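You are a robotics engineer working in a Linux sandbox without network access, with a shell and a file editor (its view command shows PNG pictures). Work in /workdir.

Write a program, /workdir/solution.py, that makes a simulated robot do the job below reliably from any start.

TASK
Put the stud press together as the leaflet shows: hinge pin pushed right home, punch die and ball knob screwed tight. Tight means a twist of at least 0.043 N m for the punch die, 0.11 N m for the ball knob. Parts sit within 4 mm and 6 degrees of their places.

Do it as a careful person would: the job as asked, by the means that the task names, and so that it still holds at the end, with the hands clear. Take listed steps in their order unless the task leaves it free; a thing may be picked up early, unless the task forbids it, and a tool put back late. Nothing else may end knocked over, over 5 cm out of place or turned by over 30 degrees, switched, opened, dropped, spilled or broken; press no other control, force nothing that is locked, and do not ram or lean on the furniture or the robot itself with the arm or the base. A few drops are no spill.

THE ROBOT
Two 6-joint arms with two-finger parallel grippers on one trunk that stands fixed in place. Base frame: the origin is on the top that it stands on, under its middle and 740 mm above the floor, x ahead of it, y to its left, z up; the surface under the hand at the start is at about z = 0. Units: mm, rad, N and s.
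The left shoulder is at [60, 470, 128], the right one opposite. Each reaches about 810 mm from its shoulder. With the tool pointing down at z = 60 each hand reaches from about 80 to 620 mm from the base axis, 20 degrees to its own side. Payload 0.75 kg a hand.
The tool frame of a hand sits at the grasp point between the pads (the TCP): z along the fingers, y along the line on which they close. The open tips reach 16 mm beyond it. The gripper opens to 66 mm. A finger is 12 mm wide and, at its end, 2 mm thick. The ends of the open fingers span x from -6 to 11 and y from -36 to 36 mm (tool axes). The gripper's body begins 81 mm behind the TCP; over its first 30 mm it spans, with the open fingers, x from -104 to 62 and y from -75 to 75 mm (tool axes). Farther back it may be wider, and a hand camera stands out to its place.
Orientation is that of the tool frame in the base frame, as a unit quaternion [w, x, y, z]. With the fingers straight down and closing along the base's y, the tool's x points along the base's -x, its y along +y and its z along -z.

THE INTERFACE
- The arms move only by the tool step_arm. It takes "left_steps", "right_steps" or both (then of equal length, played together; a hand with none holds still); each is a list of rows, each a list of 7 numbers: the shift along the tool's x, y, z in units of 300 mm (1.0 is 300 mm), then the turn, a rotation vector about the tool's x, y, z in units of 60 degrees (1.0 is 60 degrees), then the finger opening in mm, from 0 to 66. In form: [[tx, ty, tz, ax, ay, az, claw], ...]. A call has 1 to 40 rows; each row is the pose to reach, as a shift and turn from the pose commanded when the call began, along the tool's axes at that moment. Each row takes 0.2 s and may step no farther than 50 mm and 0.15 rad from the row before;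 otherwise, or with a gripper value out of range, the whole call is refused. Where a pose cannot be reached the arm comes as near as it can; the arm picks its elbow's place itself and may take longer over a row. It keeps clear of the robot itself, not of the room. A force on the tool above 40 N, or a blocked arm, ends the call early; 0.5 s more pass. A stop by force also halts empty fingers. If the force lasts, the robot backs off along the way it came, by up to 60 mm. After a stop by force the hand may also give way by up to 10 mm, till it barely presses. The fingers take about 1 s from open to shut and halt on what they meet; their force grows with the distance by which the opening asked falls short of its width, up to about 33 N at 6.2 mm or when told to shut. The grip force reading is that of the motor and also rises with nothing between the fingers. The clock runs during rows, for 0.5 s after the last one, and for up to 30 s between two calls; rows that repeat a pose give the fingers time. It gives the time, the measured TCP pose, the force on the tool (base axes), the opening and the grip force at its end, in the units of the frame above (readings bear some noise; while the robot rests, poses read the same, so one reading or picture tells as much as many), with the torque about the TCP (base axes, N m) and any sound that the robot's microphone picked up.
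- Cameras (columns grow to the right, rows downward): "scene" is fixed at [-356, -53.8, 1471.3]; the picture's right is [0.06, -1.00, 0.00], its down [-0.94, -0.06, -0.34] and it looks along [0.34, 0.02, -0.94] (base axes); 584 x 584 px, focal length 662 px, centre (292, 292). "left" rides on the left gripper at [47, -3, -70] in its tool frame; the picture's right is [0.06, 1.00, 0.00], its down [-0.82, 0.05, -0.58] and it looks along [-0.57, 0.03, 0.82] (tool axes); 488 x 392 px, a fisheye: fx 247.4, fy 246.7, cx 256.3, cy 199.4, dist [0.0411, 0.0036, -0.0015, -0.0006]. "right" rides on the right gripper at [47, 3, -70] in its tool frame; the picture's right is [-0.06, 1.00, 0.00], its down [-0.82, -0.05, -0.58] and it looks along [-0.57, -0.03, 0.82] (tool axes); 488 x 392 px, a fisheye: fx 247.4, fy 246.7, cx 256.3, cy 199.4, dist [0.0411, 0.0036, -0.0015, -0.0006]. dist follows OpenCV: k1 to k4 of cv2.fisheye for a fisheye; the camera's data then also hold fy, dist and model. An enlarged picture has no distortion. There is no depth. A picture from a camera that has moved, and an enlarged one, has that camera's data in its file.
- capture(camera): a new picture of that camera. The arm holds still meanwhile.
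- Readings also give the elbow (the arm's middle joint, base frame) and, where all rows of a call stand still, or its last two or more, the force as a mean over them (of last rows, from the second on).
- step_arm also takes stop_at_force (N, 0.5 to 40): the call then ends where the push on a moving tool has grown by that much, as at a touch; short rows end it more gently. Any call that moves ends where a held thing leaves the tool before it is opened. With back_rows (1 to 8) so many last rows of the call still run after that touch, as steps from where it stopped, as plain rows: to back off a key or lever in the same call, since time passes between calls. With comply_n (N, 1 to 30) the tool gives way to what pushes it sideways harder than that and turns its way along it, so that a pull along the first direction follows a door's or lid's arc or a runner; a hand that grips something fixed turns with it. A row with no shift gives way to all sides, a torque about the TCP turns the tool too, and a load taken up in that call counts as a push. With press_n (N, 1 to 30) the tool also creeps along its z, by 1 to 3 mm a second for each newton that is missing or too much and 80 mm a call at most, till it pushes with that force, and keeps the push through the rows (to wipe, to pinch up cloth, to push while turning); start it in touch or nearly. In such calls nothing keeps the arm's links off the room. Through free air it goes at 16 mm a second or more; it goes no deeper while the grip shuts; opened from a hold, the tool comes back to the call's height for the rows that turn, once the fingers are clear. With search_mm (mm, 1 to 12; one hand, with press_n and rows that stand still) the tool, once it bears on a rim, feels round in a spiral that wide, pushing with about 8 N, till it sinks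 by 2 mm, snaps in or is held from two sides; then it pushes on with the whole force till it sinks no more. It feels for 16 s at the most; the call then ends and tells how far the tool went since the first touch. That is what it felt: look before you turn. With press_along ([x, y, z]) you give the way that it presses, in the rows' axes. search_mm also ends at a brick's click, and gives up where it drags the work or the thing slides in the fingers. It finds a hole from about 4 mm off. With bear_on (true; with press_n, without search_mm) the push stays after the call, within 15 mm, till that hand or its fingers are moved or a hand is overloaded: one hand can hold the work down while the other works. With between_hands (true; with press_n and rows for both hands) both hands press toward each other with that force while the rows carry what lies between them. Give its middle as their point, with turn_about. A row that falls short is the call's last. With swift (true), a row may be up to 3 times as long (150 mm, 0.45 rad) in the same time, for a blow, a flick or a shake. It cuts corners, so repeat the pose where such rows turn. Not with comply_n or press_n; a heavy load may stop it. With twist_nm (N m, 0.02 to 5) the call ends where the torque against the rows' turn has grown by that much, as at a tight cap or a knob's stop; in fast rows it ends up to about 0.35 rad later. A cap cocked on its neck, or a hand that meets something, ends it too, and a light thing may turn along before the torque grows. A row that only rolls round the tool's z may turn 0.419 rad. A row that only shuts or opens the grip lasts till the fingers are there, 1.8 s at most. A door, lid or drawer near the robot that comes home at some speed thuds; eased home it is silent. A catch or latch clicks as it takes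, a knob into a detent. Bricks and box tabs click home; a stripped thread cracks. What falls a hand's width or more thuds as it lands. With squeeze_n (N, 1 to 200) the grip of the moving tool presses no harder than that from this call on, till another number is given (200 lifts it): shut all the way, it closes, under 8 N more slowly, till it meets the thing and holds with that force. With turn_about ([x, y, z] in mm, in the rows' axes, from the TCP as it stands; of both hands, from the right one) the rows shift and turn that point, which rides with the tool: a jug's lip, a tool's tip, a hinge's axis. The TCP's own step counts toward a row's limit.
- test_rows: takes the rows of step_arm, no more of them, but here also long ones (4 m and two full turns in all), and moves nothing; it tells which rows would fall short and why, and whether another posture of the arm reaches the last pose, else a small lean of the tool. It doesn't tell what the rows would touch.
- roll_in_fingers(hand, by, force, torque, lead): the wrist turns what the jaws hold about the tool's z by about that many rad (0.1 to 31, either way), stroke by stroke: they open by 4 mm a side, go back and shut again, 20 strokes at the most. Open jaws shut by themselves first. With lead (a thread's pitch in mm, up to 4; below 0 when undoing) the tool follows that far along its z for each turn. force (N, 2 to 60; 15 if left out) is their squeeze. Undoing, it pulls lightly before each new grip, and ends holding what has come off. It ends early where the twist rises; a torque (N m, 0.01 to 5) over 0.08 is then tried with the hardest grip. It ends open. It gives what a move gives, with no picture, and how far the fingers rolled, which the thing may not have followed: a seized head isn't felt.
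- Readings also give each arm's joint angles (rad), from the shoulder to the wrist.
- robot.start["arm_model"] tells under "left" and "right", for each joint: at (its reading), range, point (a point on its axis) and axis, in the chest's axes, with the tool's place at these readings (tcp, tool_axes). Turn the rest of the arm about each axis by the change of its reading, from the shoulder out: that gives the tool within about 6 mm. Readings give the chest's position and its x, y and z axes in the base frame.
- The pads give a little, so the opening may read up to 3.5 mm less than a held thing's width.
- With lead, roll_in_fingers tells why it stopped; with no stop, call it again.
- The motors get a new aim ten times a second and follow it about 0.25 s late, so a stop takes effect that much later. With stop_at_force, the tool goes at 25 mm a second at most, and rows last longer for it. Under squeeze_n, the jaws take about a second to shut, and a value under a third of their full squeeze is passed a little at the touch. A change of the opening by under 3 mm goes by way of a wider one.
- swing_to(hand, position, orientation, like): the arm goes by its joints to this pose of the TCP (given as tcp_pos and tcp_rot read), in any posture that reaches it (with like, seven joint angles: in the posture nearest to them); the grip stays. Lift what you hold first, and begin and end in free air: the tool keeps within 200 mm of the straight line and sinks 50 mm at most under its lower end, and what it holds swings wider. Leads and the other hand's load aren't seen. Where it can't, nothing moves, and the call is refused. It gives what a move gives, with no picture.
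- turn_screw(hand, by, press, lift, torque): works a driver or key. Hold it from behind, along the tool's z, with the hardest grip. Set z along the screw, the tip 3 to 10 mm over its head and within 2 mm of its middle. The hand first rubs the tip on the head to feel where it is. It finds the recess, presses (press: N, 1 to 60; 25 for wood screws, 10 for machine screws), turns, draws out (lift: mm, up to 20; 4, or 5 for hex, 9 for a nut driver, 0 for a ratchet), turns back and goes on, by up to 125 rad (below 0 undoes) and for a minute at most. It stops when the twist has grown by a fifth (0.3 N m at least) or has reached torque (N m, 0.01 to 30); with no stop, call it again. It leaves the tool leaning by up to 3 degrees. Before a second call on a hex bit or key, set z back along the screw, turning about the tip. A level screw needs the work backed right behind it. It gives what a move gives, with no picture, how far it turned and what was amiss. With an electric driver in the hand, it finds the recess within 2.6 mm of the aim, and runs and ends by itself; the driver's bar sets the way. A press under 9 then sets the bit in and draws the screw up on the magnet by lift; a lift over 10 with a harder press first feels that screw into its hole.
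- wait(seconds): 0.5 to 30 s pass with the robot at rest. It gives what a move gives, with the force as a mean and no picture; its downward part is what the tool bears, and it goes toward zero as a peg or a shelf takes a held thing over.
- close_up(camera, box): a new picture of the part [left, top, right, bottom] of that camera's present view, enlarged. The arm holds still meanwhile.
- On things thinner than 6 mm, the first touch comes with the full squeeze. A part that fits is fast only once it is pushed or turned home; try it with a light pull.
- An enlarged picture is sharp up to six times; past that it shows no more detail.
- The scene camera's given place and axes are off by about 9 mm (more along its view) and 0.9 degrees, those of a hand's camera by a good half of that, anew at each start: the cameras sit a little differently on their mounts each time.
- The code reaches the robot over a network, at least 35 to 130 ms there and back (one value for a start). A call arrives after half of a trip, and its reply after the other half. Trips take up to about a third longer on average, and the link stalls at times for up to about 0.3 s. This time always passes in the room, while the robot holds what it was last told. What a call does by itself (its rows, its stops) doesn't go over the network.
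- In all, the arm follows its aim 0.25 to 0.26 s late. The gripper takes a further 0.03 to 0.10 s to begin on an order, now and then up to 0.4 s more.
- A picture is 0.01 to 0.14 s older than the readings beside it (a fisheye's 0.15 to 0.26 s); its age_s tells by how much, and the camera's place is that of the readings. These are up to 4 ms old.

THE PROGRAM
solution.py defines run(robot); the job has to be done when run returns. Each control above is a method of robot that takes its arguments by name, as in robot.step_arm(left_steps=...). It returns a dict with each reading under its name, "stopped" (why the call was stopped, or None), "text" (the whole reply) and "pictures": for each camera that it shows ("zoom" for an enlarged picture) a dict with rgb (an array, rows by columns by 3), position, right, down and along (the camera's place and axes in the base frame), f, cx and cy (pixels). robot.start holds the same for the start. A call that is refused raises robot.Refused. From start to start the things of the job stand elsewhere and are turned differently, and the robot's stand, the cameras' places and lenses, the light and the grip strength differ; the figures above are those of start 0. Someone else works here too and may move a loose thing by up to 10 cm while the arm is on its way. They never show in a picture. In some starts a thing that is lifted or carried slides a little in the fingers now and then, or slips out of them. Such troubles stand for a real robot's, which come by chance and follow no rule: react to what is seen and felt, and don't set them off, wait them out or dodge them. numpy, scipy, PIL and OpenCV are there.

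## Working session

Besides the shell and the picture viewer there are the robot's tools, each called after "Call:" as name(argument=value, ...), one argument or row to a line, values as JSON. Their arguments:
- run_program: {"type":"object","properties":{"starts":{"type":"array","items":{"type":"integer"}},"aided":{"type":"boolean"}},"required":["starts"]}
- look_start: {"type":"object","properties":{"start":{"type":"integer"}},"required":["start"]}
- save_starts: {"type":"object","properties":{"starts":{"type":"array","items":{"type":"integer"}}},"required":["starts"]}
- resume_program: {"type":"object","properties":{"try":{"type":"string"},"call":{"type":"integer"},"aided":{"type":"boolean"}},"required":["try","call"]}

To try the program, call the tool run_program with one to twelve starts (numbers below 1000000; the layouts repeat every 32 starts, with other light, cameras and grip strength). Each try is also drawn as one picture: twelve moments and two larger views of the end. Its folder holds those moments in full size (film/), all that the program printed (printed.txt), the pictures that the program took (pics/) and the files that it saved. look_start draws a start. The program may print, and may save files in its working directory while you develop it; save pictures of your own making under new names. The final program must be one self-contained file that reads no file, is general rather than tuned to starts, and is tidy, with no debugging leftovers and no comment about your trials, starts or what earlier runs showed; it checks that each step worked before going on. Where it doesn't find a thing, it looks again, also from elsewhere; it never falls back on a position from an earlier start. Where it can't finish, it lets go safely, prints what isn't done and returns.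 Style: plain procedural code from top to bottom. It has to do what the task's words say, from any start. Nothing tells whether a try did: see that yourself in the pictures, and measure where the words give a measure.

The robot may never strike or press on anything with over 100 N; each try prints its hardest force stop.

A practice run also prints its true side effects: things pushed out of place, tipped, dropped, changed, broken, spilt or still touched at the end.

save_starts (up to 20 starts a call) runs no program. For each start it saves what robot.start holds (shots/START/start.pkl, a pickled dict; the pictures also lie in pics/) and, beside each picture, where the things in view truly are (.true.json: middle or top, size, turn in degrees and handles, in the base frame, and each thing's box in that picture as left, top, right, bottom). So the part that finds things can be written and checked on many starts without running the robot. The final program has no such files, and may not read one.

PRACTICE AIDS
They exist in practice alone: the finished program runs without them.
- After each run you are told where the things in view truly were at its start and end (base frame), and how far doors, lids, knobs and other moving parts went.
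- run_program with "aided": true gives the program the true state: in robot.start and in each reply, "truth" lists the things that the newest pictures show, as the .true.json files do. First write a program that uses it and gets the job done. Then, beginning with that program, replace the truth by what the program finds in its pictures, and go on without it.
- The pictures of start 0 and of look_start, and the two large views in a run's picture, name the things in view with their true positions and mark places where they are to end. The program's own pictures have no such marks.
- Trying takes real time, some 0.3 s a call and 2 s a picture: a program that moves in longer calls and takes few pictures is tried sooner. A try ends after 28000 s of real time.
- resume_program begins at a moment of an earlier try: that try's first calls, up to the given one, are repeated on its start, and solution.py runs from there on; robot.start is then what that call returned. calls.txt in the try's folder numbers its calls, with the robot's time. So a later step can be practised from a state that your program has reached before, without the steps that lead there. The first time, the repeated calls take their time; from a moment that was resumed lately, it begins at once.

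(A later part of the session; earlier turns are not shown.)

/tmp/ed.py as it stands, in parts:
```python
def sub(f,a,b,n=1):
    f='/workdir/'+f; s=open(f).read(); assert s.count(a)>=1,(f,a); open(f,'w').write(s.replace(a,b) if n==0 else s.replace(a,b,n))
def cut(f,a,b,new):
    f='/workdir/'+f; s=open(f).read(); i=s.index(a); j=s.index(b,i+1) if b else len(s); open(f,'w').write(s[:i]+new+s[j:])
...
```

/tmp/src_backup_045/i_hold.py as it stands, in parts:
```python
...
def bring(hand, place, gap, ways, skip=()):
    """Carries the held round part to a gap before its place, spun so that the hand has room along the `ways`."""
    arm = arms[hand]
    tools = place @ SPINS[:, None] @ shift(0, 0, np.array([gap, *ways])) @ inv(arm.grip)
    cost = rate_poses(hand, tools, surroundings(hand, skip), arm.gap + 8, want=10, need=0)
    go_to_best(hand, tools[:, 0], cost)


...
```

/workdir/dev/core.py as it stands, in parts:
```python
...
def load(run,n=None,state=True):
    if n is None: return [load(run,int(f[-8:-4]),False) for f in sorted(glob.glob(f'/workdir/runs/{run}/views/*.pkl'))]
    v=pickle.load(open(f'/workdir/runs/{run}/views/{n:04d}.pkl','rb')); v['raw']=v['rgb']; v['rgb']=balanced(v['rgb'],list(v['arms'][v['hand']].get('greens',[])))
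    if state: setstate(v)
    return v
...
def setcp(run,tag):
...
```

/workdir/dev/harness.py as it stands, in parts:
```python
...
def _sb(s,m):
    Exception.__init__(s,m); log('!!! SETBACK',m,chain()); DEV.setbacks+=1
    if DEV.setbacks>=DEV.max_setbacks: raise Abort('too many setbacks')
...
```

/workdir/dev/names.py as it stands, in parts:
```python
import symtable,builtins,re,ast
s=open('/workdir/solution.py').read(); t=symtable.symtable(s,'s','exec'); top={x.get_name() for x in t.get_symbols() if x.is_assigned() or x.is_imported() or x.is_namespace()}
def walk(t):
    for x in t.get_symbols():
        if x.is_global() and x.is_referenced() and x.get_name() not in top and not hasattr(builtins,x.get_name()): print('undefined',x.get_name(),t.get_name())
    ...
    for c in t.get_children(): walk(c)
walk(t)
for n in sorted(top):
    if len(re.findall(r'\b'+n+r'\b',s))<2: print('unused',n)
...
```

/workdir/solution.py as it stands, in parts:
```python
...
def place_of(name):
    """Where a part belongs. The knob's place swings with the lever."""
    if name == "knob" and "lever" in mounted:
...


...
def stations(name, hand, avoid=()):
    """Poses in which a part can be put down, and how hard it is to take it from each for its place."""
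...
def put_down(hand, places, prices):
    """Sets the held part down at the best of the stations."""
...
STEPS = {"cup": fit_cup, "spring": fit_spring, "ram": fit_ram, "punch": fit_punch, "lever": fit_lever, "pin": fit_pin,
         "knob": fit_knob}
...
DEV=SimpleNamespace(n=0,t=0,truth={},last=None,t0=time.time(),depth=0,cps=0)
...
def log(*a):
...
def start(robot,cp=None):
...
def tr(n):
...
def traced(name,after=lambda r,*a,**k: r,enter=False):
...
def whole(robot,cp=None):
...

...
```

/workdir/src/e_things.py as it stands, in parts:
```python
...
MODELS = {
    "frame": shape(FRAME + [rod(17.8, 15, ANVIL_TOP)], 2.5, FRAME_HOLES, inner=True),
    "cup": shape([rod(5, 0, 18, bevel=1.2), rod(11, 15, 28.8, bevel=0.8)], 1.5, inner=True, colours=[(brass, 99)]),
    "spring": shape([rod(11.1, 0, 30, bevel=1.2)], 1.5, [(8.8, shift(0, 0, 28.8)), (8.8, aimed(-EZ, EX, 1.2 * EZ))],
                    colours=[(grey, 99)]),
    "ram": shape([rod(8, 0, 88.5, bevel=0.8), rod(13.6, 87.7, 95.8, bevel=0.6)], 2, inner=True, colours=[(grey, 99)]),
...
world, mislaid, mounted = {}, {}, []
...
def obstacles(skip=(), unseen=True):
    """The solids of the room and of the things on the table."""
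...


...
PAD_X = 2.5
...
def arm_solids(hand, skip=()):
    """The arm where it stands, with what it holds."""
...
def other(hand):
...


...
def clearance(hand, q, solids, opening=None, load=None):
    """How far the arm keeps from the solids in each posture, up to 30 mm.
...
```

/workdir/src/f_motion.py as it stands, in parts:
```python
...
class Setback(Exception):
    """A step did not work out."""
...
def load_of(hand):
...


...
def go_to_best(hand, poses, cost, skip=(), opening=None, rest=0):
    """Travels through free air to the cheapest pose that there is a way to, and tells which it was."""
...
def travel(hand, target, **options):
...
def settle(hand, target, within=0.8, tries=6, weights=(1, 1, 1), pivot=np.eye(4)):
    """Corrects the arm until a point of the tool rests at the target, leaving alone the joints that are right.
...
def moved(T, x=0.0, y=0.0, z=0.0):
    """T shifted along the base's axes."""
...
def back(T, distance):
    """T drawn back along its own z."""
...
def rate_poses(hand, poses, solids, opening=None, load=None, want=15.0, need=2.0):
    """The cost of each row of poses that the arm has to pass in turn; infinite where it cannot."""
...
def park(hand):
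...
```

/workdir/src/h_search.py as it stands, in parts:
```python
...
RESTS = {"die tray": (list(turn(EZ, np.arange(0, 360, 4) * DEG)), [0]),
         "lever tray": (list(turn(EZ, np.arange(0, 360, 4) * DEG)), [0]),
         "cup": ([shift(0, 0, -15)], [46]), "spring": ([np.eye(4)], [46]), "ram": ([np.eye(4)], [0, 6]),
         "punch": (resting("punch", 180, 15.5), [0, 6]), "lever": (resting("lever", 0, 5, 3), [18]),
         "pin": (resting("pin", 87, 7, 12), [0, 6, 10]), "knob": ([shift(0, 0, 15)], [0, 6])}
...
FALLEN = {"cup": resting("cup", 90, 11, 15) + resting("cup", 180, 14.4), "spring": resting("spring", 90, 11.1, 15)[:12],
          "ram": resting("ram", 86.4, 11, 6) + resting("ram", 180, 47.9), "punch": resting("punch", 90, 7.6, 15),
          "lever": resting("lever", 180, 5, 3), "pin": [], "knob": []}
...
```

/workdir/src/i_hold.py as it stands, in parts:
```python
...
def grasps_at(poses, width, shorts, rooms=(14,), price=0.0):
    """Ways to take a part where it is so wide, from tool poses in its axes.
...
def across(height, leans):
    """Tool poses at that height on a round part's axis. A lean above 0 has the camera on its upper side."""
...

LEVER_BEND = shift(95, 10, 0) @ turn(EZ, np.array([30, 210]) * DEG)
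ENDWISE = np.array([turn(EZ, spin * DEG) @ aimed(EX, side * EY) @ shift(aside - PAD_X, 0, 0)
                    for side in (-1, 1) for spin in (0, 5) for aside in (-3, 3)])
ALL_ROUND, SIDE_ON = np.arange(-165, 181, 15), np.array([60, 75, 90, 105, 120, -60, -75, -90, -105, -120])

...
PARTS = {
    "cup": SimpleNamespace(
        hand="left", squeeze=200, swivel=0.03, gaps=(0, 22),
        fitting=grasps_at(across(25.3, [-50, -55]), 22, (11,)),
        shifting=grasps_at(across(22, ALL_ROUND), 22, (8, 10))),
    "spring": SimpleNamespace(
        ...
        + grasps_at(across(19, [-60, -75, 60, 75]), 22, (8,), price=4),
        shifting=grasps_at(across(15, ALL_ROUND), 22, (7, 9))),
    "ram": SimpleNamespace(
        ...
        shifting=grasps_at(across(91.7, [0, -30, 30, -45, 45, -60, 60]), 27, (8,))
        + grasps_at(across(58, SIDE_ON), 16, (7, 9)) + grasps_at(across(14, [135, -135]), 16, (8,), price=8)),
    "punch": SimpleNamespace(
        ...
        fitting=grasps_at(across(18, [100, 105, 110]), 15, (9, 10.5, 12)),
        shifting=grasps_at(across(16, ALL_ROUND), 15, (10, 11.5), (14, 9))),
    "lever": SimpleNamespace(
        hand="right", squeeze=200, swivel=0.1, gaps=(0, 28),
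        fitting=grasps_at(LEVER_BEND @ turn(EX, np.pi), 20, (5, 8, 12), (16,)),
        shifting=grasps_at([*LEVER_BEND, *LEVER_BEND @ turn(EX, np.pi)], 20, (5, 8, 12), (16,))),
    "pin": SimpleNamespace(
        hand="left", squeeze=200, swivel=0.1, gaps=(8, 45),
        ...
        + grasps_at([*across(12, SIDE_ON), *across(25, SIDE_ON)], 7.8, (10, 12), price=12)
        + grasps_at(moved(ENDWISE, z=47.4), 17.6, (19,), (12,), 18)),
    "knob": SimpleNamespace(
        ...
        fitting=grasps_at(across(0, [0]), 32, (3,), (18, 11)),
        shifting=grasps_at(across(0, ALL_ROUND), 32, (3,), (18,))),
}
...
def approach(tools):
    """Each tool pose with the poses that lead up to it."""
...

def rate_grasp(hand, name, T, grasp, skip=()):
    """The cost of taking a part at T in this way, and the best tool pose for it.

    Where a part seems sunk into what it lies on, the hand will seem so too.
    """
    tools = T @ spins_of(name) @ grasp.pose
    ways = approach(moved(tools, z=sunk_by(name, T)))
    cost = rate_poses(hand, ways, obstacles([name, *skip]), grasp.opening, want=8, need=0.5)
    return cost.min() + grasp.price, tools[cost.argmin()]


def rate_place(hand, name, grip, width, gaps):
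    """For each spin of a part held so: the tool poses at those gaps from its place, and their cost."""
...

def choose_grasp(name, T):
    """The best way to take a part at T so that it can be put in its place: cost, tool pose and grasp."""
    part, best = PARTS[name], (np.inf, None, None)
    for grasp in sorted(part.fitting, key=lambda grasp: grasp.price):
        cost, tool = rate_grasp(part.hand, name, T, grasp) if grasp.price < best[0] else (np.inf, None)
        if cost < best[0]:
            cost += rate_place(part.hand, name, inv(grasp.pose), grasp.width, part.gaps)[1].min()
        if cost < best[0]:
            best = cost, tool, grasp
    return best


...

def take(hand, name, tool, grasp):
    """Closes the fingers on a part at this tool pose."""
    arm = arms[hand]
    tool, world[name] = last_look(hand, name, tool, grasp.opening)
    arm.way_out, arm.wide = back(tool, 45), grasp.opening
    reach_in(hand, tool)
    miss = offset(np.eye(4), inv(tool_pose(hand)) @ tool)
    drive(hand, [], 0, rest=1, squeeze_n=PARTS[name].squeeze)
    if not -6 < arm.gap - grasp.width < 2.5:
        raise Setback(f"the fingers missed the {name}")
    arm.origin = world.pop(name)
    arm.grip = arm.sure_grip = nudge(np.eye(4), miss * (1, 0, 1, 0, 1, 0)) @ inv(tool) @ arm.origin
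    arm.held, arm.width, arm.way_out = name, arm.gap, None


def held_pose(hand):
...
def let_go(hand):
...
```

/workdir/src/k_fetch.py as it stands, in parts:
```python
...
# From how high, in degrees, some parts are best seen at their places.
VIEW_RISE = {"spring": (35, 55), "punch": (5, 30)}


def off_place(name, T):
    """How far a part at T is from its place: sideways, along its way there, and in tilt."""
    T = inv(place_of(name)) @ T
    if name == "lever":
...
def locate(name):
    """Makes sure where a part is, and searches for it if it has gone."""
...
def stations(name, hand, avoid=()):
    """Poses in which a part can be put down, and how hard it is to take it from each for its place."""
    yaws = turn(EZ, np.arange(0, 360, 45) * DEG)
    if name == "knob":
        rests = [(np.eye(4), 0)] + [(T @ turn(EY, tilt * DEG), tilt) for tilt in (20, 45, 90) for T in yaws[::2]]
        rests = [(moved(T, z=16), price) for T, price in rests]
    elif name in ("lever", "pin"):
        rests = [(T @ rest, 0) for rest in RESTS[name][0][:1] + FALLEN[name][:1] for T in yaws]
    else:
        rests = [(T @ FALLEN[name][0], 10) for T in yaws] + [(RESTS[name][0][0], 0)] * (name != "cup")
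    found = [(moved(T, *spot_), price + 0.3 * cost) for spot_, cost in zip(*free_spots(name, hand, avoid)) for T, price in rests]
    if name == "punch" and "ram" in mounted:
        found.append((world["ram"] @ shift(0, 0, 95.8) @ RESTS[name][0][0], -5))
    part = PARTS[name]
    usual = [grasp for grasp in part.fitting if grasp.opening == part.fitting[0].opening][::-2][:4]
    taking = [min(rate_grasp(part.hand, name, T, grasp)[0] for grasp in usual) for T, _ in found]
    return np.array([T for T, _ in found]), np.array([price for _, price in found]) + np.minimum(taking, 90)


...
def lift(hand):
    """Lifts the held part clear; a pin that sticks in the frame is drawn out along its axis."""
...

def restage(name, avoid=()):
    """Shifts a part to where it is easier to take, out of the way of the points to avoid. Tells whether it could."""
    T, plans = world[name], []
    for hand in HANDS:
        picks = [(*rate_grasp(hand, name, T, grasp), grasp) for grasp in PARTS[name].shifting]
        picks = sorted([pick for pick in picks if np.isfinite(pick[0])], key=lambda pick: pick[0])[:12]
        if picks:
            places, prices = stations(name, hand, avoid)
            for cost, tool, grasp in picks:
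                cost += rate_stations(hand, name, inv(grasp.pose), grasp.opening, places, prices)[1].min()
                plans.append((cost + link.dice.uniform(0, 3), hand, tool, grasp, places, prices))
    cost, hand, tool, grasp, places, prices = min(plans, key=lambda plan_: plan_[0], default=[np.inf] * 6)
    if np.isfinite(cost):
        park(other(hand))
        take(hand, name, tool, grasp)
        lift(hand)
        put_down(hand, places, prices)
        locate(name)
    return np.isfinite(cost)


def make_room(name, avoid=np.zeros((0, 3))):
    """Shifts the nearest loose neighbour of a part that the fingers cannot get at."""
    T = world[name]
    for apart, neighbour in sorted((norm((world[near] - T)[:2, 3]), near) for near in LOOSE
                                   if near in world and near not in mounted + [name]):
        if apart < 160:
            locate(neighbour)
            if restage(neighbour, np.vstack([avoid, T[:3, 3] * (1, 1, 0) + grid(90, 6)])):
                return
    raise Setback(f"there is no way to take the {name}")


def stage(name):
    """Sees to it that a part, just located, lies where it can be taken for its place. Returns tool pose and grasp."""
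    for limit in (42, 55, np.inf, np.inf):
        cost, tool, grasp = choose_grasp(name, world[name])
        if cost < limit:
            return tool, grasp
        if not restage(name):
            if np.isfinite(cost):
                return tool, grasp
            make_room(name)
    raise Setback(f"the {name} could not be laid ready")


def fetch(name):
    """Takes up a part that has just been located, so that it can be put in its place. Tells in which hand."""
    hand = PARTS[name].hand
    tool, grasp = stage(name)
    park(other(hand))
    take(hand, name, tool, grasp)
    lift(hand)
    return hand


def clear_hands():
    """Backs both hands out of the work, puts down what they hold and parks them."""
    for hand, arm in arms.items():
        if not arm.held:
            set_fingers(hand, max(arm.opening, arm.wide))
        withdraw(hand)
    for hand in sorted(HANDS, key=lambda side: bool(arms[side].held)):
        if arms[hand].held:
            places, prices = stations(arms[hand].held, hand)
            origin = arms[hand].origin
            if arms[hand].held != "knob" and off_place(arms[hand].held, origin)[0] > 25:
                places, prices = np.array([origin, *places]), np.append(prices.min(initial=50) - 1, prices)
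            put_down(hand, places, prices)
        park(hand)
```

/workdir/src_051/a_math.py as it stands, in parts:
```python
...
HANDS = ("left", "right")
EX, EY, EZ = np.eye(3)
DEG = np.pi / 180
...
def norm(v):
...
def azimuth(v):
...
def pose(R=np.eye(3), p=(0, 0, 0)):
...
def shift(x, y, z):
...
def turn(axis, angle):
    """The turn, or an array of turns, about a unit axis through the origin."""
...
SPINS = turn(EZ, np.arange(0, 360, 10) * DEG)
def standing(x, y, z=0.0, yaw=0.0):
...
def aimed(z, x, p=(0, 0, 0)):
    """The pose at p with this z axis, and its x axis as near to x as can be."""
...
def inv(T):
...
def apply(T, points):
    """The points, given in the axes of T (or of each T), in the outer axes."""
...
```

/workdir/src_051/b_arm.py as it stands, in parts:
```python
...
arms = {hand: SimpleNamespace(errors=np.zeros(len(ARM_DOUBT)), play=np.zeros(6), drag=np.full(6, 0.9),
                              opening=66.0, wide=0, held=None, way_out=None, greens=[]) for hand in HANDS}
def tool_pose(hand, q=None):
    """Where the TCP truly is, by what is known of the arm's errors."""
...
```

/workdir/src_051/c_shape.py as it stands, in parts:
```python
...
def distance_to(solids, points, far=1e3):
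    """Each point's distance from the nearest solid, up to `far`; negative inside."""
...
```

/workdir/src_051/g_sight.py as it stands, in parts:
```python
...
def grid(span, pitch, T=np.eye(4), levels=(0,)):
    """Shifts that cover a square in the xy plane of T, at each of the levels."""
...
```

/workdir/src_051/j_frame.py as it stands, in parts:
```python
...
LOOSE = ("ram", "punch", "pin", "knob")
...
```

```bash
cd /workdir && cat > dev/mc.py <<'EOF'
# mc.py run name region count : share of fallen poses that can be taken
exec(open('/workdir/dev/core.py').read())
def fallen(name,region,rng):
    sol=obstacles([name],False); E=MODELS[name]['edges']
    while True:
        if region=='frame': p=apply(world['frame'],(rng.uniform(-150,100),rng.uniform(-100,100),0))
        elif region=='foot': p=apply(world['frame'],(rng.uniform(-120,52),rng.uniform(-50,50),0))
        elif region=='die': p=apply(world['die tray'],(rng.uniform(-130,130),rng.uniform(-100,100),0))
        else: p=np.array([rng.uniform(0,400),rng.uniform(-400,400),0])
        rests=FALLEN[name][:-1] if name in('cup','ram') else FALLEN[name] or RESTS[name][0]
        if name=='lever': rests=rests+RESTS[name][0]
        R=rests[rng.integers(len(rests))]
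        for h in (0,6,15.4,46):
            T=moved(R,p[0],p[1],h); d=distance_to(sol,apply(T,E[:,:3]),20)-E[:,12]
            if d.min()>-2 and np.sum(d<1.5)>3 and distance_to(sol,[np.array([p[0],p[1],h])][0][None],20)[0]<1: return T
def takeable(name,T):
    for g in PARTS[name].shifting:
        for h in HANDS:
            if np.isfinite(rate_grasp(h,name,T,g)[0]): return True
    return False
if __name__=='__main__':
    run,region,count=sys.argv[1],sys.argv[3],int(sys.argv[4])
    for name in sys.argv[2].split(','):
        prev={'cup':'frame','spring':'cup','ram':'spring','punch':'ram','lever':'punch','pin':'punch','knob':'pin'}[name]
        setcp(run,prev); world.pop(name,None); rng=np.random.default_rng(1); bad=[]; t=time.time()
        for k in range(count):
            T=fallen(name,region,rng)
            if not takeable(name,T):
                X=inv(world['frame' if region!='die' else 'die tray'])@T; bad.append((*apply(X,MODELS[name]['middle']).round().astype(int).tolist(),round(float(azimuth(X[:3,2]))/DEG)))
        print(name,region,len(bad),'/',count,'bad',bad[:14],round(time.time()-t),flush=True)
EOF
(python3 dev/mc.py 051_start73 cup,punch,knob foot 24 & python3 dev/mc.py 051_start73 spring,pin,ram frame 24; wait)
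```

```text
spring frame 7 / 24 bad [(-99, -48, 26, 110), (10, 71, 11, 80), (-85, 68, 11, 155), (-113, 64, 11, -175), (30, 67, 11, 155), (51, 93, 11, 155), (-97, 66, 11, -175)] 9
cup foot 7 / 24 bad [(-42, -37, 26, -175), (-31, -38, 26, -160), (-95, 32, 26, -40), (-2, 29, 26, -10), (-72, -28, 26, -70), (-84, 33, 26, -40), (-109, 33, 26, -145)] 10
pin frame 2 / 24 bad [(-37, -73, 7, -177), (-99, -48, 22, -165)] 19
ram frame 3 / 24 bad [(-37, -73, 11, -178), (8, 62, 11, 2), (43, 6, 26, -118)] 7
punch foot 9 / 24 bad [(-47, 33, 23, 140), (-42, -37, 23, -175), (-85, -24, 23, -175), (-31, -38, 23, -160), (-41, -44, 23, -130), (-32, 1, 23, 35), (-95, 32, 23, -40), (-2, 29, 23, -10), (-72, -28, 23, -70)] 30
knob foot 2 / 24 bad [(-27, -22, 30, 0), (-87, -42, 30, 0)] 4
```

```bash
cd /workdir && for d in runs/04[789]_start* runs/05[01]_start*; do grep -H "SETBACK" $d/log.txt | sed 's/runs.//; s/.log.txt:/ /; s/!!! SETBACK//; s/whole>//; s/>_sb//; s/  */ /g' | cut -c1-170; done | grep -v "not found\|laid ready\|no way to take"; for d in runs/05[01]_start*; do grep -H "left the tool" $d/log.txt | sed 's/runs.//; s/.log.txt:/ /; s/  */ /g' | cut -c1-90; done; tail -3 runs/051_start75/printed.txt; ls runs/051_start75
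```

```text
047_start10 [555 1006s] the lever cannot be made out in the fingers fit_lever>gauge
047_start10 [776 1478s] the knob cannot be made out in the fingers fit_knob>thread_in>line_up>gauge
047_start10 [940 1690s] the knob does not go in fit_knob>thread_in
047_start10 [1108 1906s] the knob does not go in fit_knob>thread_in
047_start11 [599 1331s] there is nothing to turn between the fingers fit_knob>screw_home
047_start12 [291 638s] the punch does not sit right fit_punch>confirm
047_start12 [542 1268s] the pin is not home fit_pin
047_start12 [632 1414s] there is nothing to turn between the fingers fit_knob>screw_home
047_start12 [649 1456s] the knob is not where it was fit_knob>fetch>take>last_look
047_start13 [435 1139s] the left arm has no free way locate>seek>look_closely>two_views>go_and_see>go_to_best
047_start15 [629 1253s] the knob does not go in fit_knob>thread_in
047_start15 [777 1446s] the knob does not go in fit_knob>thread_in
047_start15 [820 1535s] the knob's hole points aside fit_knob
047_start15 [822 1541s] the right arm has no free way clear_hands>put_down>go_to_best
047_start2 [694 1458s] the knob cannot be made out in the fingers fit_knob>thread_in>line_up>gauge
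047_start2 [738 1543s] the knob cannot be made out in the fingers fit_knob>thread_in>line_up>gauge
047_start2 [811 1670s] the knob cannot be made out in the fingers fit_knob>thread_in>line_up>gauge
047_start2 [968 1990s] the knob does not sit right fit_knob>confirm
047_start4 [528 1220s] there is nothing to turn between the fingers fit_knob>screw_home
047_start6 [589 1333s] the lever does not sit right fit_lever>confirm
047_start6 [628 1436s] the fingers missed the pin fit_lever>stage>restage>take
047_start7 [306 754s] the punch is not where it was fit_punch>fetch>take>last_look
047_start7 [319 783s] the punch is not where it was fit_punch>fetch>take>last_look
047_start8 [331 822s] the punch is not where it was fit_punch>fetch>take>last_look
047_start8 [739 1903s] there is nothing to turn between the fingers fit_knob>screw_home
047_start9 [242 512s] the punch cannot be made out in the fingers fit_punch>line_up>gauge
047_start9 [310 726s] the punch is not where it was fit_punch>fetch>stage>restage>take>last_look
047_start9 [376 976s] the punch is not where it was fit_punch>fetch>stage>restage>take>last_look
048_start4 [504 1162s] the knob's hole points aside fit_knob
048_start4 [533 1228s] the knob's hole points aside fit_knob
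048_start4 [586 1340s] the knob cannot be made out in the fingers fit_knob>thread_in>gap_seen>gauge
049_start1 [698 1491s] the knob does not sit right fit_knob>confirm
049_start1 [739 1549s] the knob does not sit right fit_knob>confirm
049_start10 [259 551s] the ram is not where it was fit_punch>last_look
049_start11 [279 643s] the right arm has no free way fit_punch>last_look>travel>go_to_best
049_start11 [319 726s] the right arm has no free way fit_punch>last_look>travel>go_to_best
049_start11 [354 794s] the right arm has no free way fit_punch>last_look>travel>go_to_best
049_start11 [393 880s] the right arm has no free way fit_punch>last_look>travel>go_to_best
049_start11 [429 954s] the right arm has no free way fit_punch>last_look>travel>go_to_best
049_start11 [458 1025s] the right arm has no free way fit_punch>last_look>travel>go_to_best
049_start13 [356 816s] the fingers missed the pin fit_lever>stage>restage>take
049_start13 [502 1132s] the knob is not where it was fit_knob>fetch>take>last_look
049_start2 [233 562s] the ram slipped out of the left hand fit_ram>fetch>lift>slide>drive>send
049_start2 [768 1614s] there is nothing to turn between the fingers fit_knob>screw_home
049_start6 [463 982s] the lever does not sit right fit_lever>confirm
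050_start0 [455 1063s] the knob's hole points aside fit_knob
050_start0 [481 1125s] the knob's hole points aside fit_knob
050_start11 [410 831s] the punch does not sit right fit_punch>confirm
050_start11 [493 1021s] the punch does not sit right fit_punch>confirm
050_start14 [366 760s] the fingers missed the pin fit_lever>stage>restage>take
050_start33 [307 656s] the punch cannot be made out in the fingers fit_punch>line_up>gauge
050_start36 [444 812s] the lever does not go between the cheeks fit_lever>slot_lever
050_start38 [197 423s] the ram sticks fit_ram>feed
050_start38 [249 518s] the ram sticks fit_ram>feed
050_start5 [480 1026s] the pin slipped out of the left hand fit_lever>watch_lever>go_and_see>go_to_best>drive>send
051_start64 [578 1468s] the knob's hole points aside fit_knob
051_start65 [68 195s] the pin slipped out of the left hand set_frame>restage>put_down>go_to_best>drive>send
051_start65 [413 873s] the lever slipped out of the right hand fit_lever>fetch>lift>slide>drive>send
051_start66 [180 454s] the cup slipped out of the left hand fit_cup>bring>go_to_best>drive>send
051_start72 [87 234s] the fingers missed the pin set_frame>restage>take
051_start74 [432 906s] the knob is not where it was fit_knob>fetch>stage>restage>take>last_look
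051_start75 [194 464s] the ram slipped out of the left hand fit_ram>fetch>lift>slide>drive>send
051_start75 [428 984s] the lever slipped out of the right hand fit_lever>slot_lever>bring>go_to_best>drive>send
051_start75 [689 1440s] the lever slipped out of the right hand fit_lever>fetch>stage>restage>lift>slide>drive>send
051_start75 [742 1544s] the lever slipped out of the right hand fit_lever>fetch>stage>restage>lift>slide>drive>send
051_start77 [316 679s] the left arm has no free way locate>look_closely>two_views>go_and_see>go_to_best
050_start36 [307 628s] > step_arm {'twist_nm': 0.12} stopped in row 11 (right hand): the h
050_start5 [480 1026s] > step_arm {} stopped in row 14 (left hand): the held thing left th
051_start65 [68 195s] > step_arm {} stopped in row 12 (left hand): the held thing left the
051_start65 [413 873s] > step_arm {} stopped in row 7 (right hand): the held thing left th
051_start66 [180 454s] > step_arm {} stopped in row 8 (left hand): the held thing left the
051_start73 [66 191s] > step_arm {} stopped in row 6 (left hand): the held thing left the 
051_start75 [194 464s] > step_arm {} stopped in row 7 (left hand): the held thing left the
051_start75 [428 984s] > step_arm {} stopped in row 16 (right hand): the held thing left t
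051_start75 [690 1441s] > step_arm {} stopped in row 2 (right hand): the held thing left t
Setback: the lever could not be laid ready
Setback: the lever slipped out of the right hand
ABORT too many setbacks
calls.txt
cp_cup.pkl
cp_frame.pkl
cp_punch.pkl
cp_ram.pkl
cp_seen.pkl
cp_spring.pkl
film
film.png
fits
lens.pkl
log.txt
moves.pkl
pics
printed.txt
settle.txt
solution.py
views
```

```bash
cd /workdir && (python3 dev/mc.py 051_start73 cup,punch,ram die 40; python3 dev/mc.py 051_start73 lever,knob all 40) & (cd /workdir; python3 dev/mc.py 051_start67 spring,pin,cup die 40;  python3 dev/mc.py 051_start67 lever,ram all 40); wait
```

```text
spring die 6 / 40 bad [(-128, -47, 11, 63), (-29, 95, 10, 3), (-78, 98, 10, 168), (1, -97, 10, 33), (105, -97, 10, 33), (29, -93, 10, 168)] 6
cup die 8 / 40 bad [(125, 92, 11, 160), (129, -51, 11, 55), (-56, -37, 17, 55), (90, -75, 17, 100), (-29, 95, 11, -5), (-78, 98, 11, -35), (1, -97, 11, 55), (91, 21, 17, 85)] 7
pin die 0 / 40 bad [] 10
punch die 8 / 40 bad [(3, 90, 8, -5), (-11, -88, 8, 175), (98, -6, 13, -65), (79, 93, 7, -140), (129, -51, 7, 55), (-56, -37, 14, 55), (-29, 95, 8, -5), (-50, -21, 14, -125)] 14
cup die 7 / 40 bad [(125, 92, 10, 168), (-57, -57, 16, -117), (129, -51, 10, 63), (-29, 95, 10, 3), (-78, 98, 10, -27), (-31, -24, 56, -132), (1, -97, 10, 63)] 7
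ram die 1 / 40 bad [(119, 91, 11, 157)] 4
lever all 12 / 40 bad [(-174, 397, 5, 38), (-13, 155, 5, 0), (-194, 237, 5, -157), (231, -95, 5, 0), (-201, 214, 20, 0), (-114, -97, 5, -157), (205, -169, 11, 161), (31, -27, 20, 0), (-82, 8, 51, 0), (57, -171, 11, 0), (57, -168, 11, 26), (46, -10, 20, 0)] 4
lever all 7 / 40 bad [(-295, 94, 51, 0), (52, 44, 20, -6), (-114, -96, 5, -156), (18, 86, 5, 0), (29, -24, 20, 0), (-84, 10, 51, 0), (58, -167, 11, 0)] 3
knob all 1 / 40 bad [(-39, -70, 15, 0)] 3
ram all 2 / 40 bad [(-90, 34, 26, 9), (188, -278, 11, 9)] 5
```

```bash
cd /workdir && cat > /tmp/e2.py <<'EOF'
exec(open('/workdir/dev/ed.py').read())
cut('src/i_hold.py','LEVER_BEND =','ALL_ROUND, SIDE_ON','''def endwise(height, asides=(0,), spins=(0,)):
    """Tool poses at that height on a round part's axis, with the fingers closing along that axis."""
    return [standing(0, 0, height, spin * DEG) @ aimed(EX, side * EY) @ shift(aside - PAD_X, 0, 0)
            for side in (-1, 1) for spin in spins for aside in asides]


def flat_on(x, y, course, leans):
    """Tool poses across the lever where its bar runs so many degrees off its x, from either face and either way round."""
    return [standing(x, y, 0, (course + way) * DEG) @ turn(EX, face * DEG) @ turn(EY, lean * DEG)
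            for face in (180, 0) for way in (0, 180) for lean in leans]


''')
sub('src/i_hold.py','shifting=grasps_at(across(22, ALL_ROUND), 22, (8, 10))),','''shifting=grasps_at(across(22, ALL_ROUND), 22, (8, 10, 13), (14, 8))
        + grasps_at(endwise(14.4), 28.8, (9, 13), (14, 8), 20)),''')
sub('src/i_hold.py','shifting=grasps_at(across(15, ALL_ROUND), 22, (7, 9))),','''shifting=grasps_at(across(15, ALL_ROUND), 22, (7, 9, 13), (14, 8))
        + grasps_at(endwise(15), 30, (8, 13), (14, 8), 20)),''')
sub('src/i_hold.py','''shifting=grasps_at(across(16, ALL_ROUND), 15, (10, 11.5), (14, 9))),''','''shifting=grasps_at(across(16, ALL_ROUND), 15, (10, 11.5, 13.5), (14, 9))
        + grasps_at(endwise(15.3), 29.7, (10, 12), (14, 8), 30)),''')
sub('src/i_hold.py','''grasps_at(across(58, SIDE_ON), 16, (7, 9)) + grasps_at(across(14, [135, -135]), 16, (8,), price=8)),''','''grasps_at(across(58, SIDE_ON), 16, (7, 9, 12), (14, 8))
        + grasps_at([*across(14, [135, -135]), *across(40, SIDE_ON), *across(76, SIDE_ON)], 16, (8, 12), price=8)),''')
cut('src/i_hold.py','        fitting=grasps_at(LEVER_BEND','    "pin": Simple','''        fitting=grasps_at(flat_on(95, 10, 30, [0]), 20, (5, 8, 12), (16,)),
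        shifting=grasps_at(flat_on(95, 10, 30, [0]), 20, (5, 8, 12), (16,))
        + grasps_at(flat_on(95, 10, 30, [-45, -25, 25, 45]), 20, (8, 12), (16, 9), 20)
        + grasps_at(flat_on(64, 0, 0, [-45, -25, 0, 25, 45]) + flat_on(116, 22, 30, [-45, -25, 0, 25, 45]), 19, (8, 12), price=25)),
''')
sub('src/i_hold.py','grasps_at(moved(ENDWISE, z=47.4), 17.6, (19,), (12,), 18)','grasps_at(endwise(47.4, (-3, 3), (0, 5)), 17.6, (19,), (12,), 18)')
sub('src/i_hold.py','shifting=grasps_at(across(0, ALL_ROUND), 32, (3,), (18,))),','shifting=grasps_at(across(0, ALL_ROUND), 32, (3, 9), (18, 10))),')
EOF
python3 /tmp/e2.py; (python3 dev/mc.py 051_start73 cup,punch,ram die 40; python3 dev/mc.py 051_start73 lever all 40; python3 dev/mc.py 051_start73 cup,punch foot 24) & (cd /workdir; python3 dev/mc.py 051_start67 spring,cup die 40;  python3 dev/mc.py 051_start67 lever all 40;  python3 dev/mc.py 051_start73 spring,pin,ram frame 24); wait
```

```text
spring die 0 / 40 bad [] 12
cup die 1 / 40 bad [(-56, -37, 17, 55)] 16
cup die 0 / 40 bad [] 12
punch die 6 / 40 bad [(3, 90, 8, -5), (98, -6, 13, -65), (79, 93, 7, -140), (129, -51, 7, 55), (-56, -37, 14, 55), (-50, -21, 14, -125)] 20
lever all 3 / 40 bad [(-194, 237, 5, -157), (231, -95, 5, 0), (-114, -97, 5, -157)] 12
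ram die 0 / 40 bad [] 4
lever all 1 / 40 bad [(-114, -96, 5, -156)] 9
spring frame 2 / 24 bad [(-99, -48, 26, 110), (30, 67, 11, 155)] 23
pin frame 2 / 24 bad [(-37, -73, 7, -177), (-99, -48, 22, -165)] 19
cup foot 3 / 24 bad [(-42, -37, 26, -175), (-95, 32, 26, -40), (-72, -28, 26, -70)] 29
ram frame 0 / 24 bad [] 10
punch foot 4 / 24 bad [(-42, -37, 23, -175), (-85, -24, 23, -175), (-32, 1, 23, 35), (-72, -28, 23, -70)] 33
```

```bash
cd /workdir && cat > /tmp/e3.py <<'EOF'
exec(open('/workdir/dev/ed.py').read())
sub('src/i_hold.py','grasps_at(endwise(15.3), 29.7, (10, 12), (14, 8), 30)','grasps_at(endwise(15.3, (-3, 0, 3)), 29.7, (10, 12), (14, 8), 30)')
sub('src/i_hold.py','def rate_grasp(hand, name, T, grasp, skip=()):','def rate_grasp(hand, name, T, grasp, skip=(), need=0.5):')
sub('src/i_hold.py','grasp.opening, want=8, need=0.5)\n    return cost.min()','grasp.opening, want=8, need=need)\n    return cost.min()')
sub('src/i_hold.py','def choose_grasp(name, T):','''def wrong_face(name, grasp):
    """Tells whether a grasp has the lever from the face that the pin has to come from."""
    return name == "lever" and grasp.pose[2, 2] > 0


def choose_grasp(name, T):''')
sub('src/i_hold.py','''        if cost < best[0]:
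            cost += rate_place(''','''        if cost < best[0] and not wrong_face(name, grasp):
            cost += rate_place(''')
cut('src/i_hold.py','def take(','    arm.way_out, arm.wide = back(tool, 45), grasp.opening','''def take(hand, name, tool, grasp):
    """Takes a part at about this tool pose."""
    tool, world[name] = last_look(hand, name, tool, grasp.opening)
    close_on(hand, name, tool, grasp)


def close_on(hand, name, tool, grasp):
    """Reaches in from just before a tool pose and closes the fingers on a part."""
    arm = arms[hand]
''')
sub('src/k_fetch.py','[::-2][:4]','[::-2][:6]')
sub('src/k_fetch.py','def restage(name, avoid=()):','def restage(name, avoid=(), need=0.5):')
sub('src/k_fetch.py','rate_grasp(hand, name, T, grasp), grasp) for','rate_grasp(hand, name, T, grasp, need=need), grasp) for')
cut('src/k_fetch.py','def make_room(','def stage(','''def make_room(name, avoid=np.zeros((0, 3))):
    """Shifts the nearest loose neighbour of a part that the fingers cannot get at.

    Where that would not help, the fingertips wedge their way in beside the part.
    """
    T = world[name]
    hemmed = any(np.isfinite(rate_grasp(hand, name, T, grasp, LOOSE)[0]) for grasp in PARTS[name].shifting for hand in HANDS)
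    for apart, neighbour in sorted((norm((world[near] - T)[:2, 3]), near) for near in LOOSE
                                   if near in world and near not in mounted + [name]):
        if hemmed and apart < 160:
            locate(neighbour)
            if restage(neighbour, np.vstack([avoid, T[:3, 3] * (1, 1, 0) + grid(90, 6)])):
                return
    if not restage(name, avoid, -3):
        raise Setback(f"there is no way to take the {name}")


''')
sub('src/k_fetch.py','for limit in (42, 55, np.inf, np.inf):','for limit in (42, 55, np.inf, np.inf, np.inf):')
cut('src/k_fetch.py','def fetch(name):','def clear_hands','''def pass_lever(giver, grasps, look):
    """Holds the lever out level, and lets the other hand take it by the handiest of the grasps."""
    taker, arm = other(giver), arms[giver]
    park(taker)
    poses = (MEETINGS[:, None, None] @ SPINS[:, None] @ turn(EX, [0, np.pi]) @ shift(-87, -16, 0)).reshape(-1, 4, 4)
    costs = np.array([rate_poses(taker, approach(poses @ grasp.pose), obstacles(), grasp.opening) for grasp in grasps])
    tools = poses @ inv(arm.grip)
    best = go_to_best(giver, tools, costs.min(0) + rate_poses(giver, tools[:, None], obstacles(), load=load_of(giver)))
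    settle(giver, tools[best], 2, 3)
    grasp, world["lever"] = grasps[costs[:, best].argmin()], held_pose(giver)
    tool = world["lever"] @ grasp.pose
    if look:
        take(taker, "lever", tool, grasp)
    else:
        travel(taker, back(tool, 45), opening=grasp.opening)
        close_on(taker, "lever", tool, grasp)
    arm.held, arms[taker].origin = None, arm.origin
    let_go(giver)


def turn_lever_over():
    """The left hand takes the lever from the right by its edge, and gives it back with its other face up."""
    grasps = [grasp for grasp in PARTS["lever"].fitting if not wrong_face("lever", grasp) and not grasp.price]
    grasp = min(grasps, key=lambda way: rate_place("right", "lever", inv(way.pose), way.width, (0, 28))[1].min())
    pass_lever("right", EDGE_GRASPS, False)
    pass_lever("left", [grasp], True)
    park("left")


def fetch(name):
    """Takes up a part that has just been located, so that it can be put in its place. Tells in which hand."""
    hand = PARTS[name].hand
    tool, grasp = stage(name)
    park(other(hand))
    take(hand, name, tool, grasp)
    lift(hand)
    if wrong_face(name, grasp):
        turn_lever_over()
    return hand


''')
sub('src/k_fetch.py','''VIEW_RISE = {"spring": (35, 55), "punch": (5, 30)}
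''','''VIEW_RISE = {"spring": (35, 55), "punch": (5, 30)}

# Where the lever may pass from hand to hand, and how the left hand then holds it.
MEETINGS = pose(p=[(260, -130, 330), (220, -170, 310), (290, -90, 340)])
EDGE_GRASPS = grasps_at([aimed(EY, side * EX, (54, 0, 0)) for side in (-1, 1)], 10, (0,), (24,))
''')
EOF
python3 /tmp/e3.py; cat > /tmp/t2.py <<'EOF'
exec(open('/workdir/dev/core.py').read())
v=load('051_start75',519); mounted[:]=['cup','spring','ram','punch']
print(world['lever'].round(2)); c,tool,g=choose_grasp('lever',world['lever']); print(c,g.pose.round(2))
# fake robot: perfect arms
def drive(hand,path,opening=None,rest=0,lean=False,**o):
    a=arms[hand]; a.opening=a.opening if opening is None else opening
    if len(path): a.q=a.goal=np.array(path[-1])
    a.gap=a.opening if a.opening>0 else (10 if hand=='left' else 19); a.swing=np.zeros(6)
    if len(path): print('   ',hand,len(path),'rows to',tool_pose(hand)[:3,3].round(),'z',tool_pose(hand)[:3,2].round(2),'q',a.q.round(1),'clear',clearance(hand,np.array(path),obstacles(['lever'])+arm_solids(other(hand),['lever'])).min().round(1))
    return {'stopped':None}
def relax(h): pass
def last_look(hand,name,tool,opening): travel(hand,back(tool,45),opening=opening); return tool,world[name]
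t=time.time(); fetch('lever'); print(time.time()-t, arms['right'].held, arms['right'].grip.round(1)); bring('right',50)
EOF
python3 /tmp/t2.py
```

```text
[[  -0.7    -0.72    0.01  477.89]
 [  -0.72    0.7    -0.   -353.53]
 [  -0.     -0.01   -1.      7.26]
 [   0.      0.      0.      1.  ]]
45.68419708395342 [[  0.87  -0.5    0.    95.  ]
 [  0.5    0.87   0.    10.  ]
 [  0.     0.     1.   -12.  ]
 [  0.     0.     0.     1.  ]]
    right 5 rows to [ 404. -414.   64.] z [ 0.01 -0.   -1.  ] q [ 0.2  0.1  2.  -0.   1.  -0.1] clear 30.0
    right 4 rows to [ 404. -414.   27.] z [ 0.01 -0.   -1.  ] q [ 0.2  0.2  2.1 -0.   0.9 -0.1] clear 8.7
    right 2 rows to [ 404. -414.   19.] z [ 0.01 -0.   -1.  ] q [ 0.2  0.2  2.1 -0.   0.9 -0.1] clear 0.7
    right 7 rows to [ 404. -414.   51.] z [ 0.01 -0.   -1.  ] q [ 0.2  0.1  2.  -0.   1.  -0.1] clear 5.4
    right 29 rows to [ 391. -380.   42.] z [-0.  0. -1.] q [ 0.3  0.1  2.1 -0.   1.  -2.3] clear 24.1
    right 3 rows to [ 391. -380.   25.] z [-0.  0. -1.] q [ 0.3  0.2  2.1 -0.   0.9 -2.3] clear 7.1
    right 5 rows to [ 391. -380.   15.] z [-0.  0. -1.] q [ 0.3  0.2  2.1 -0.   0.9 -2.3] clear -2.4
    right 6 rows to [ 391. -380.   55.] z [-0.  0. -1.] q [ 0.3  0.1  2.  -0.   1.  -2.3] clear 4.3
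    right 5 rows to [ 396. -426.  173.] z [ 0.09  0.04 -1.  ] q [ 0.1 -0.1  1.9  0.   1.3 -2.2] clear 30.0Traceback (most recent call last):
  File "/tmp/t2.py", line 13, in <module>
    t=time.time(); fetch('lever'); print(time.time()-t, arms['right'].held, arms['right'].grip.round(1)); bring('right',50)
                   ~~~~~^^^^^^^^^
  File "/workdir/src/k_fetch.py", line 216, in fetch
    tool, grasp = stage(name)
                  ~~~~~^^^^^^
  File "/workdir/src/k_fetch.py", line 177, in stage
    if not restage(name):
           ~~~~~~~^^^^^^
  File "/workdir/src/k_fetch.py", line 150, in restage
    locate(name)
    ~~~~~~^^^^^^
  File "/workdir/src/k_fetch.py", line 52, in locate
    if not (resting_there and any(look_closely(name, T) for _ in range(2))):
                              ~~~^^^^^^^^^^^^^^^^^^^^^^^^^^^^^^^^^^^^^^^^^
  File "/workdir/src/k_fetch.py", line 52, in <genexpr>
    if not (resting_there and any(look_closely(name, T) for _ in range(2))):
                                  ~~~~~~~~~~~~^^^^^^^^^
  File "/workdir/src/h_search.py", line 269, in look_closely
    views = two_views(hand, name, T, 18, (35, 88))
  File "/workdir/src/h_search.py", line 251, in two_views
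    views.append(zoom(hand, middle, radius))
                 ~~~~^^^^^^^^^^^^^^^^^^^^^^
  File "/workdir/src/g_sight.py", line 34, in zoom
    return as_view(hand, link.robot.close_up(camera=hand, box=box)["pictures"]["zoom"])
                         ^^^^^^^^^^^^^^^^^^^
AttributeError: 'NoneType' object has no attribute 'close_up'
```

```bash
cd /workdir && cat > /tmp/e4.py <<'EOF'
exec(open('/workdir/dev/ed.py').read())
sub('src/k_fetch.py','for limit in (42, 55, np.inf, np.inf, np.inf):','for limit in [42, 55] * (name != "lever") + [np.inf] * 3:')
EOF
python3 /tmp/e4.py; python3 /tmp/t2.py
```

```text
[[  -0.7    -0.72    0.01  477.89]
 [  -0.72    0.7    -0.   -353.53]
 [  -0.     -0.01   -1.      7.26]
 [   0.      0.      0.      1.  ]]
45.68419708395342 [[  0.87  -0.5    0.    95.  ]
 [  0.5    0.87   0.    10.  ]
 [  0.     0.     1.   -12.  ]
 [  0.     0.     0.     1.  ]]
    right 5 rows to [ 404. -414.   64.] z [ 0.01 -0.   -1.  ] q [ 0.2  0.1  2.  -0.   1.  -0.1] clear 30.0
    right 4 rows to [ 404. -414.   27.] z [ 0.01 -0.   -1.  ] q [ 0.2  0.2  2.1 -0.   0.9 -0.1] clear 8.7
    right 2 rows to [ 404. -414.   19.] z [ 0.01 -0.   -1.  ] q [ 0.2  0.2  2.1 -0.   0.9 -0.1] clear 0.7
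    right 7 rows to [ 404. -414.   51.] z [ 0.01 -0.   -1.  ] q [ 0.2  0.1  2.  -0.   1.  -0.1] clear 5.4
    right 17 rows to [ 230. -169.  322.] z [-0. -0. -1.] q [ 1.1 -0.   1.3 -0.   1.9 -1. ] clear 30.0
    left 17 rows to [ 222. -101.  310.] z [-0.5  -0.87 -0.  ] q [-1.   0.4  1.3 -1.7  1.1  0.3] clear 30.0
    left 4 rows to [ 203. -133.  310.] z [-0.5  -0.87 -0.  ] q [-1.   0.5  1.2 -1.7  1.   0.2] clear 21.3
    left 3 rows to [ 199. -140.  310.] z [-0.5  -0.87 -0.  ] q [-1.1  0.5  1.2 -1.7  1.   0.2] clear 17.7
    right 6 rows to [ 230. -169.  362.] z [-0.  0. -1.] q [ 1.1  0.1  1.  -0.   2.1 -1. ] clear 20.3
    right 18 rows to [ 270. -360.  300.] z [ 0.  0. -1.] q [ 0.5 -0.4  1.7 -0.   1.8  0. ] clear 30.0
    left 32 rows to [ 235. -137.  310.] z [ 0.64 -0.77  0.  ] q [-1.5  0.4  1.4  1.9  0.6 -0.4] clear 28.3
    right 10 rows to [ 210. -171.  360.] z [-0.  0. -1.] q [ 1.1  0.   1.1 -0.   2.1 -0.1] clear 30.0
    right 4 rows to [ 210. -171.  323.] z [-0. -0. -1.] q [ 1.1 -0.   1.3 -0.   1.9 -0.1] clear 18.1
    right 2 rows to [ 210. -171.  315.] z [-0. -0. -1.] q [ 1.1 -0.1  1.3 -0.   1.9 -0.1] clear 16.0
    left 5 rows to [ 209. -106.  310.] z [ 0.64 -0.77  0.  ] q [-1.5  0.3  1.6  1.9  0.7 -0.5] clear 14.3
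    left 36 rows to [270. 360. 300.] z [ 0.  0. -1.] q [-0.5 -0.4  1.7 -0.   1.8  0. ] clear 17.3
0.6108412742614746 lever [[  0.9   0.5   0.  -87.3]
 [  0.5  -0.9   0.  -38.8]
 [  0.    0.   -1.    5. ]
 [  0.    0.    0.    1. ]]
    right 22 rows to [221. -57. 256.] z [ 0.77  0.64 -0.  ] q [ 1.5 -0.1  2.3 -2.1  1.   0.3] clear 30.0
```

```bash
cd /workdir && cat dev/build.py && cat > dev/chaos.py <<'EOF'
def sway_(): return (inv(world['frame'])@place_of('knob'))[:3,3].round(1).tolist()
traced('anchors_for',lambda r,n,v:(n,r[1],sway_() if n in('knob',) else ''))
traced('pass_lever',lambda r,h,*a:(arms[other(h)].gap,tr('lever')),True)
DEV.max_setbacks=17; DEV.max_t=3400
CH=SimpleNamespace(rows=None,drops={},rng=None,p=0.55,flip=False,off=False)
_lift=lift
def lift(hand):
    n=arms[hand].held
    CH.rows=None
    if not CH.off and CH.drops.get(n,0)<1 and sum(CH.drops.values())<5 and CH.rng.random()<CH.p: CH.rows=int(CH.rng.integers(5,24)); CH.hand=hand
    _lift(hand)
_send=send
def send(hand,rows,**o):
    a=arms[hand]
    if CH.rows is not None and hand==CH.hand:
        if not a.held: CH.rows=None
        elif len(rows)>CH.rows:
            k=max(CH.rows,2); CH.rows=None; CH.drops[a.held]=CH.drops.get(a.held,0)+1
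            rows=[list(r) for r in rows[:k+1]]
            for r in rows[-3:]: r[6]=a.width+8
            rows+=[rows[-1][:6]+[0.0]]*5
            log('CHAOS drop',a.held)
        else: CH.rows-=len(rows)
    return _send(hand,rows,**o)
_fit_lever=STEPS['lever']
def flip_first():
    if CH.flip:
        CH.flip=False; CH.off=True; log('CHAOS flip')
        try:
            fetch('lever'); pass_lever('right',EDGE_GRASPS,False)
            pass_lever('left',[g for g in PARTS['lever'].fitting if wrong_face('lever',g) and g.price==15],True); park('left')
            put_down('right',*stations('lever','right')); locate('lever')
        finally: CH.drops['lever']=1; CH.off=False
    _fit_lever()
STEPS['lever']=flip_first
def run(robot):
    CH.rng=np.random.default_rng(int(robot.start['pictures']['left']['rgb'].sum())); CH.flip=CH.rng.random()<0.4
    whole(robot)
EOF
cat dev/stat.py | head -40; python3 dev/build.py chaos && python3 -c "import ast;ast.parse(open('solution.py').read())" && python3 dev/names.py | tail -20
```

```text
import glob,sys
s=''.join(open(f).read() for f in sorted(glob.glob('/workdir/src/[a-z]_*.py')))
if len(sys.argv)>1: s+=''.join(open(f'/workdir/dev/{n}.py').read() for n in ['tools','harness']+sys.argv[1:])
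compile(s,'solution.py','exec'); open('/workdir/solution.py','w').write(s); print(len(s.split('\n')),'lines')
import sys,glob,re
for f in sorted(glob.glob(f'/workdir/runs/{sys.argv[1]}_start*/log.txt'),key=lambda f:int(re.findall(r'start(\d+)',f)[0])):
    out=[];cur=None;last=0
    for l in open(f):
        m=re.match(r'\[(\d+) (\d+)s\]\s*(.*)',l)
        if not m: continue
        n,t,s=int(m[1]),int(m[2]),m[3]
        if s.startswith('>> thread_in') or s.startswith('>> slot_lever'): cur=0
        elif s.startswith('gauge') and cur is not None: cur+=1
        elif s.startswith('thread_in'): out.append(f'{s.split()[1][:2]}{cur}'); cur=None
        elif s.startswith('slot_lever'): out.append(f'sl{cur}'); cur=None
        elif s.startswith('work_pin_in'): out.append('w')
        elif s.startswith('circle'): out.append('o')
        elif s.startswith('>> restage'): out.append('R'+s.split()[2][:2])
        elif s.startswith('>> make_room'): out.append('ROOM')
        elif s.startswith('>> drag'): out.append('D')
        elif s.startswith('>> turn_frame'): out.append('T')
        elif s.startswith('>> fit_pin'): out.append('P')
        elif s.startswith('>> seek'): out.append('S')
        elif s.startswith('show_hole'): out.append('h'+s.split()[1][:3])
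        elif s.startswith('!!!'): out.append('!!')
        elif s.startswith('CHECKPOINT'): out.append(f'[{s.split()[1][:4]} {t-last}]'); last=t
    print(re.findall(r'start(\d+)',f)[0],' '.join(out))
3003 lines
unused local tilts near_poses
unused local level near_poses
unused local heights spot
unused local solids go_and_see
unused local stand set_frame
unused local anchors inspect
unused local doubt inspect
unused local shifts inspect
unused local sways inspect
unused local usual stations
unused local T restage
unused local tools fit_pin
unused local m draw
unused local r draw
unused campose
unused rect
unused sheet
unused st
unused toview
long lines [1711, 2785, 2791, 2797, 2802, 2816, 2824, 2829, 2840, 2841, 2844, 2855, 2858, 2862, 2866, 2872, 2880, 2883, 2890, 2894, 2905, 2906, 2910, 2920, 2923, 2944, 2948, 2949, 2962, 2974]
```

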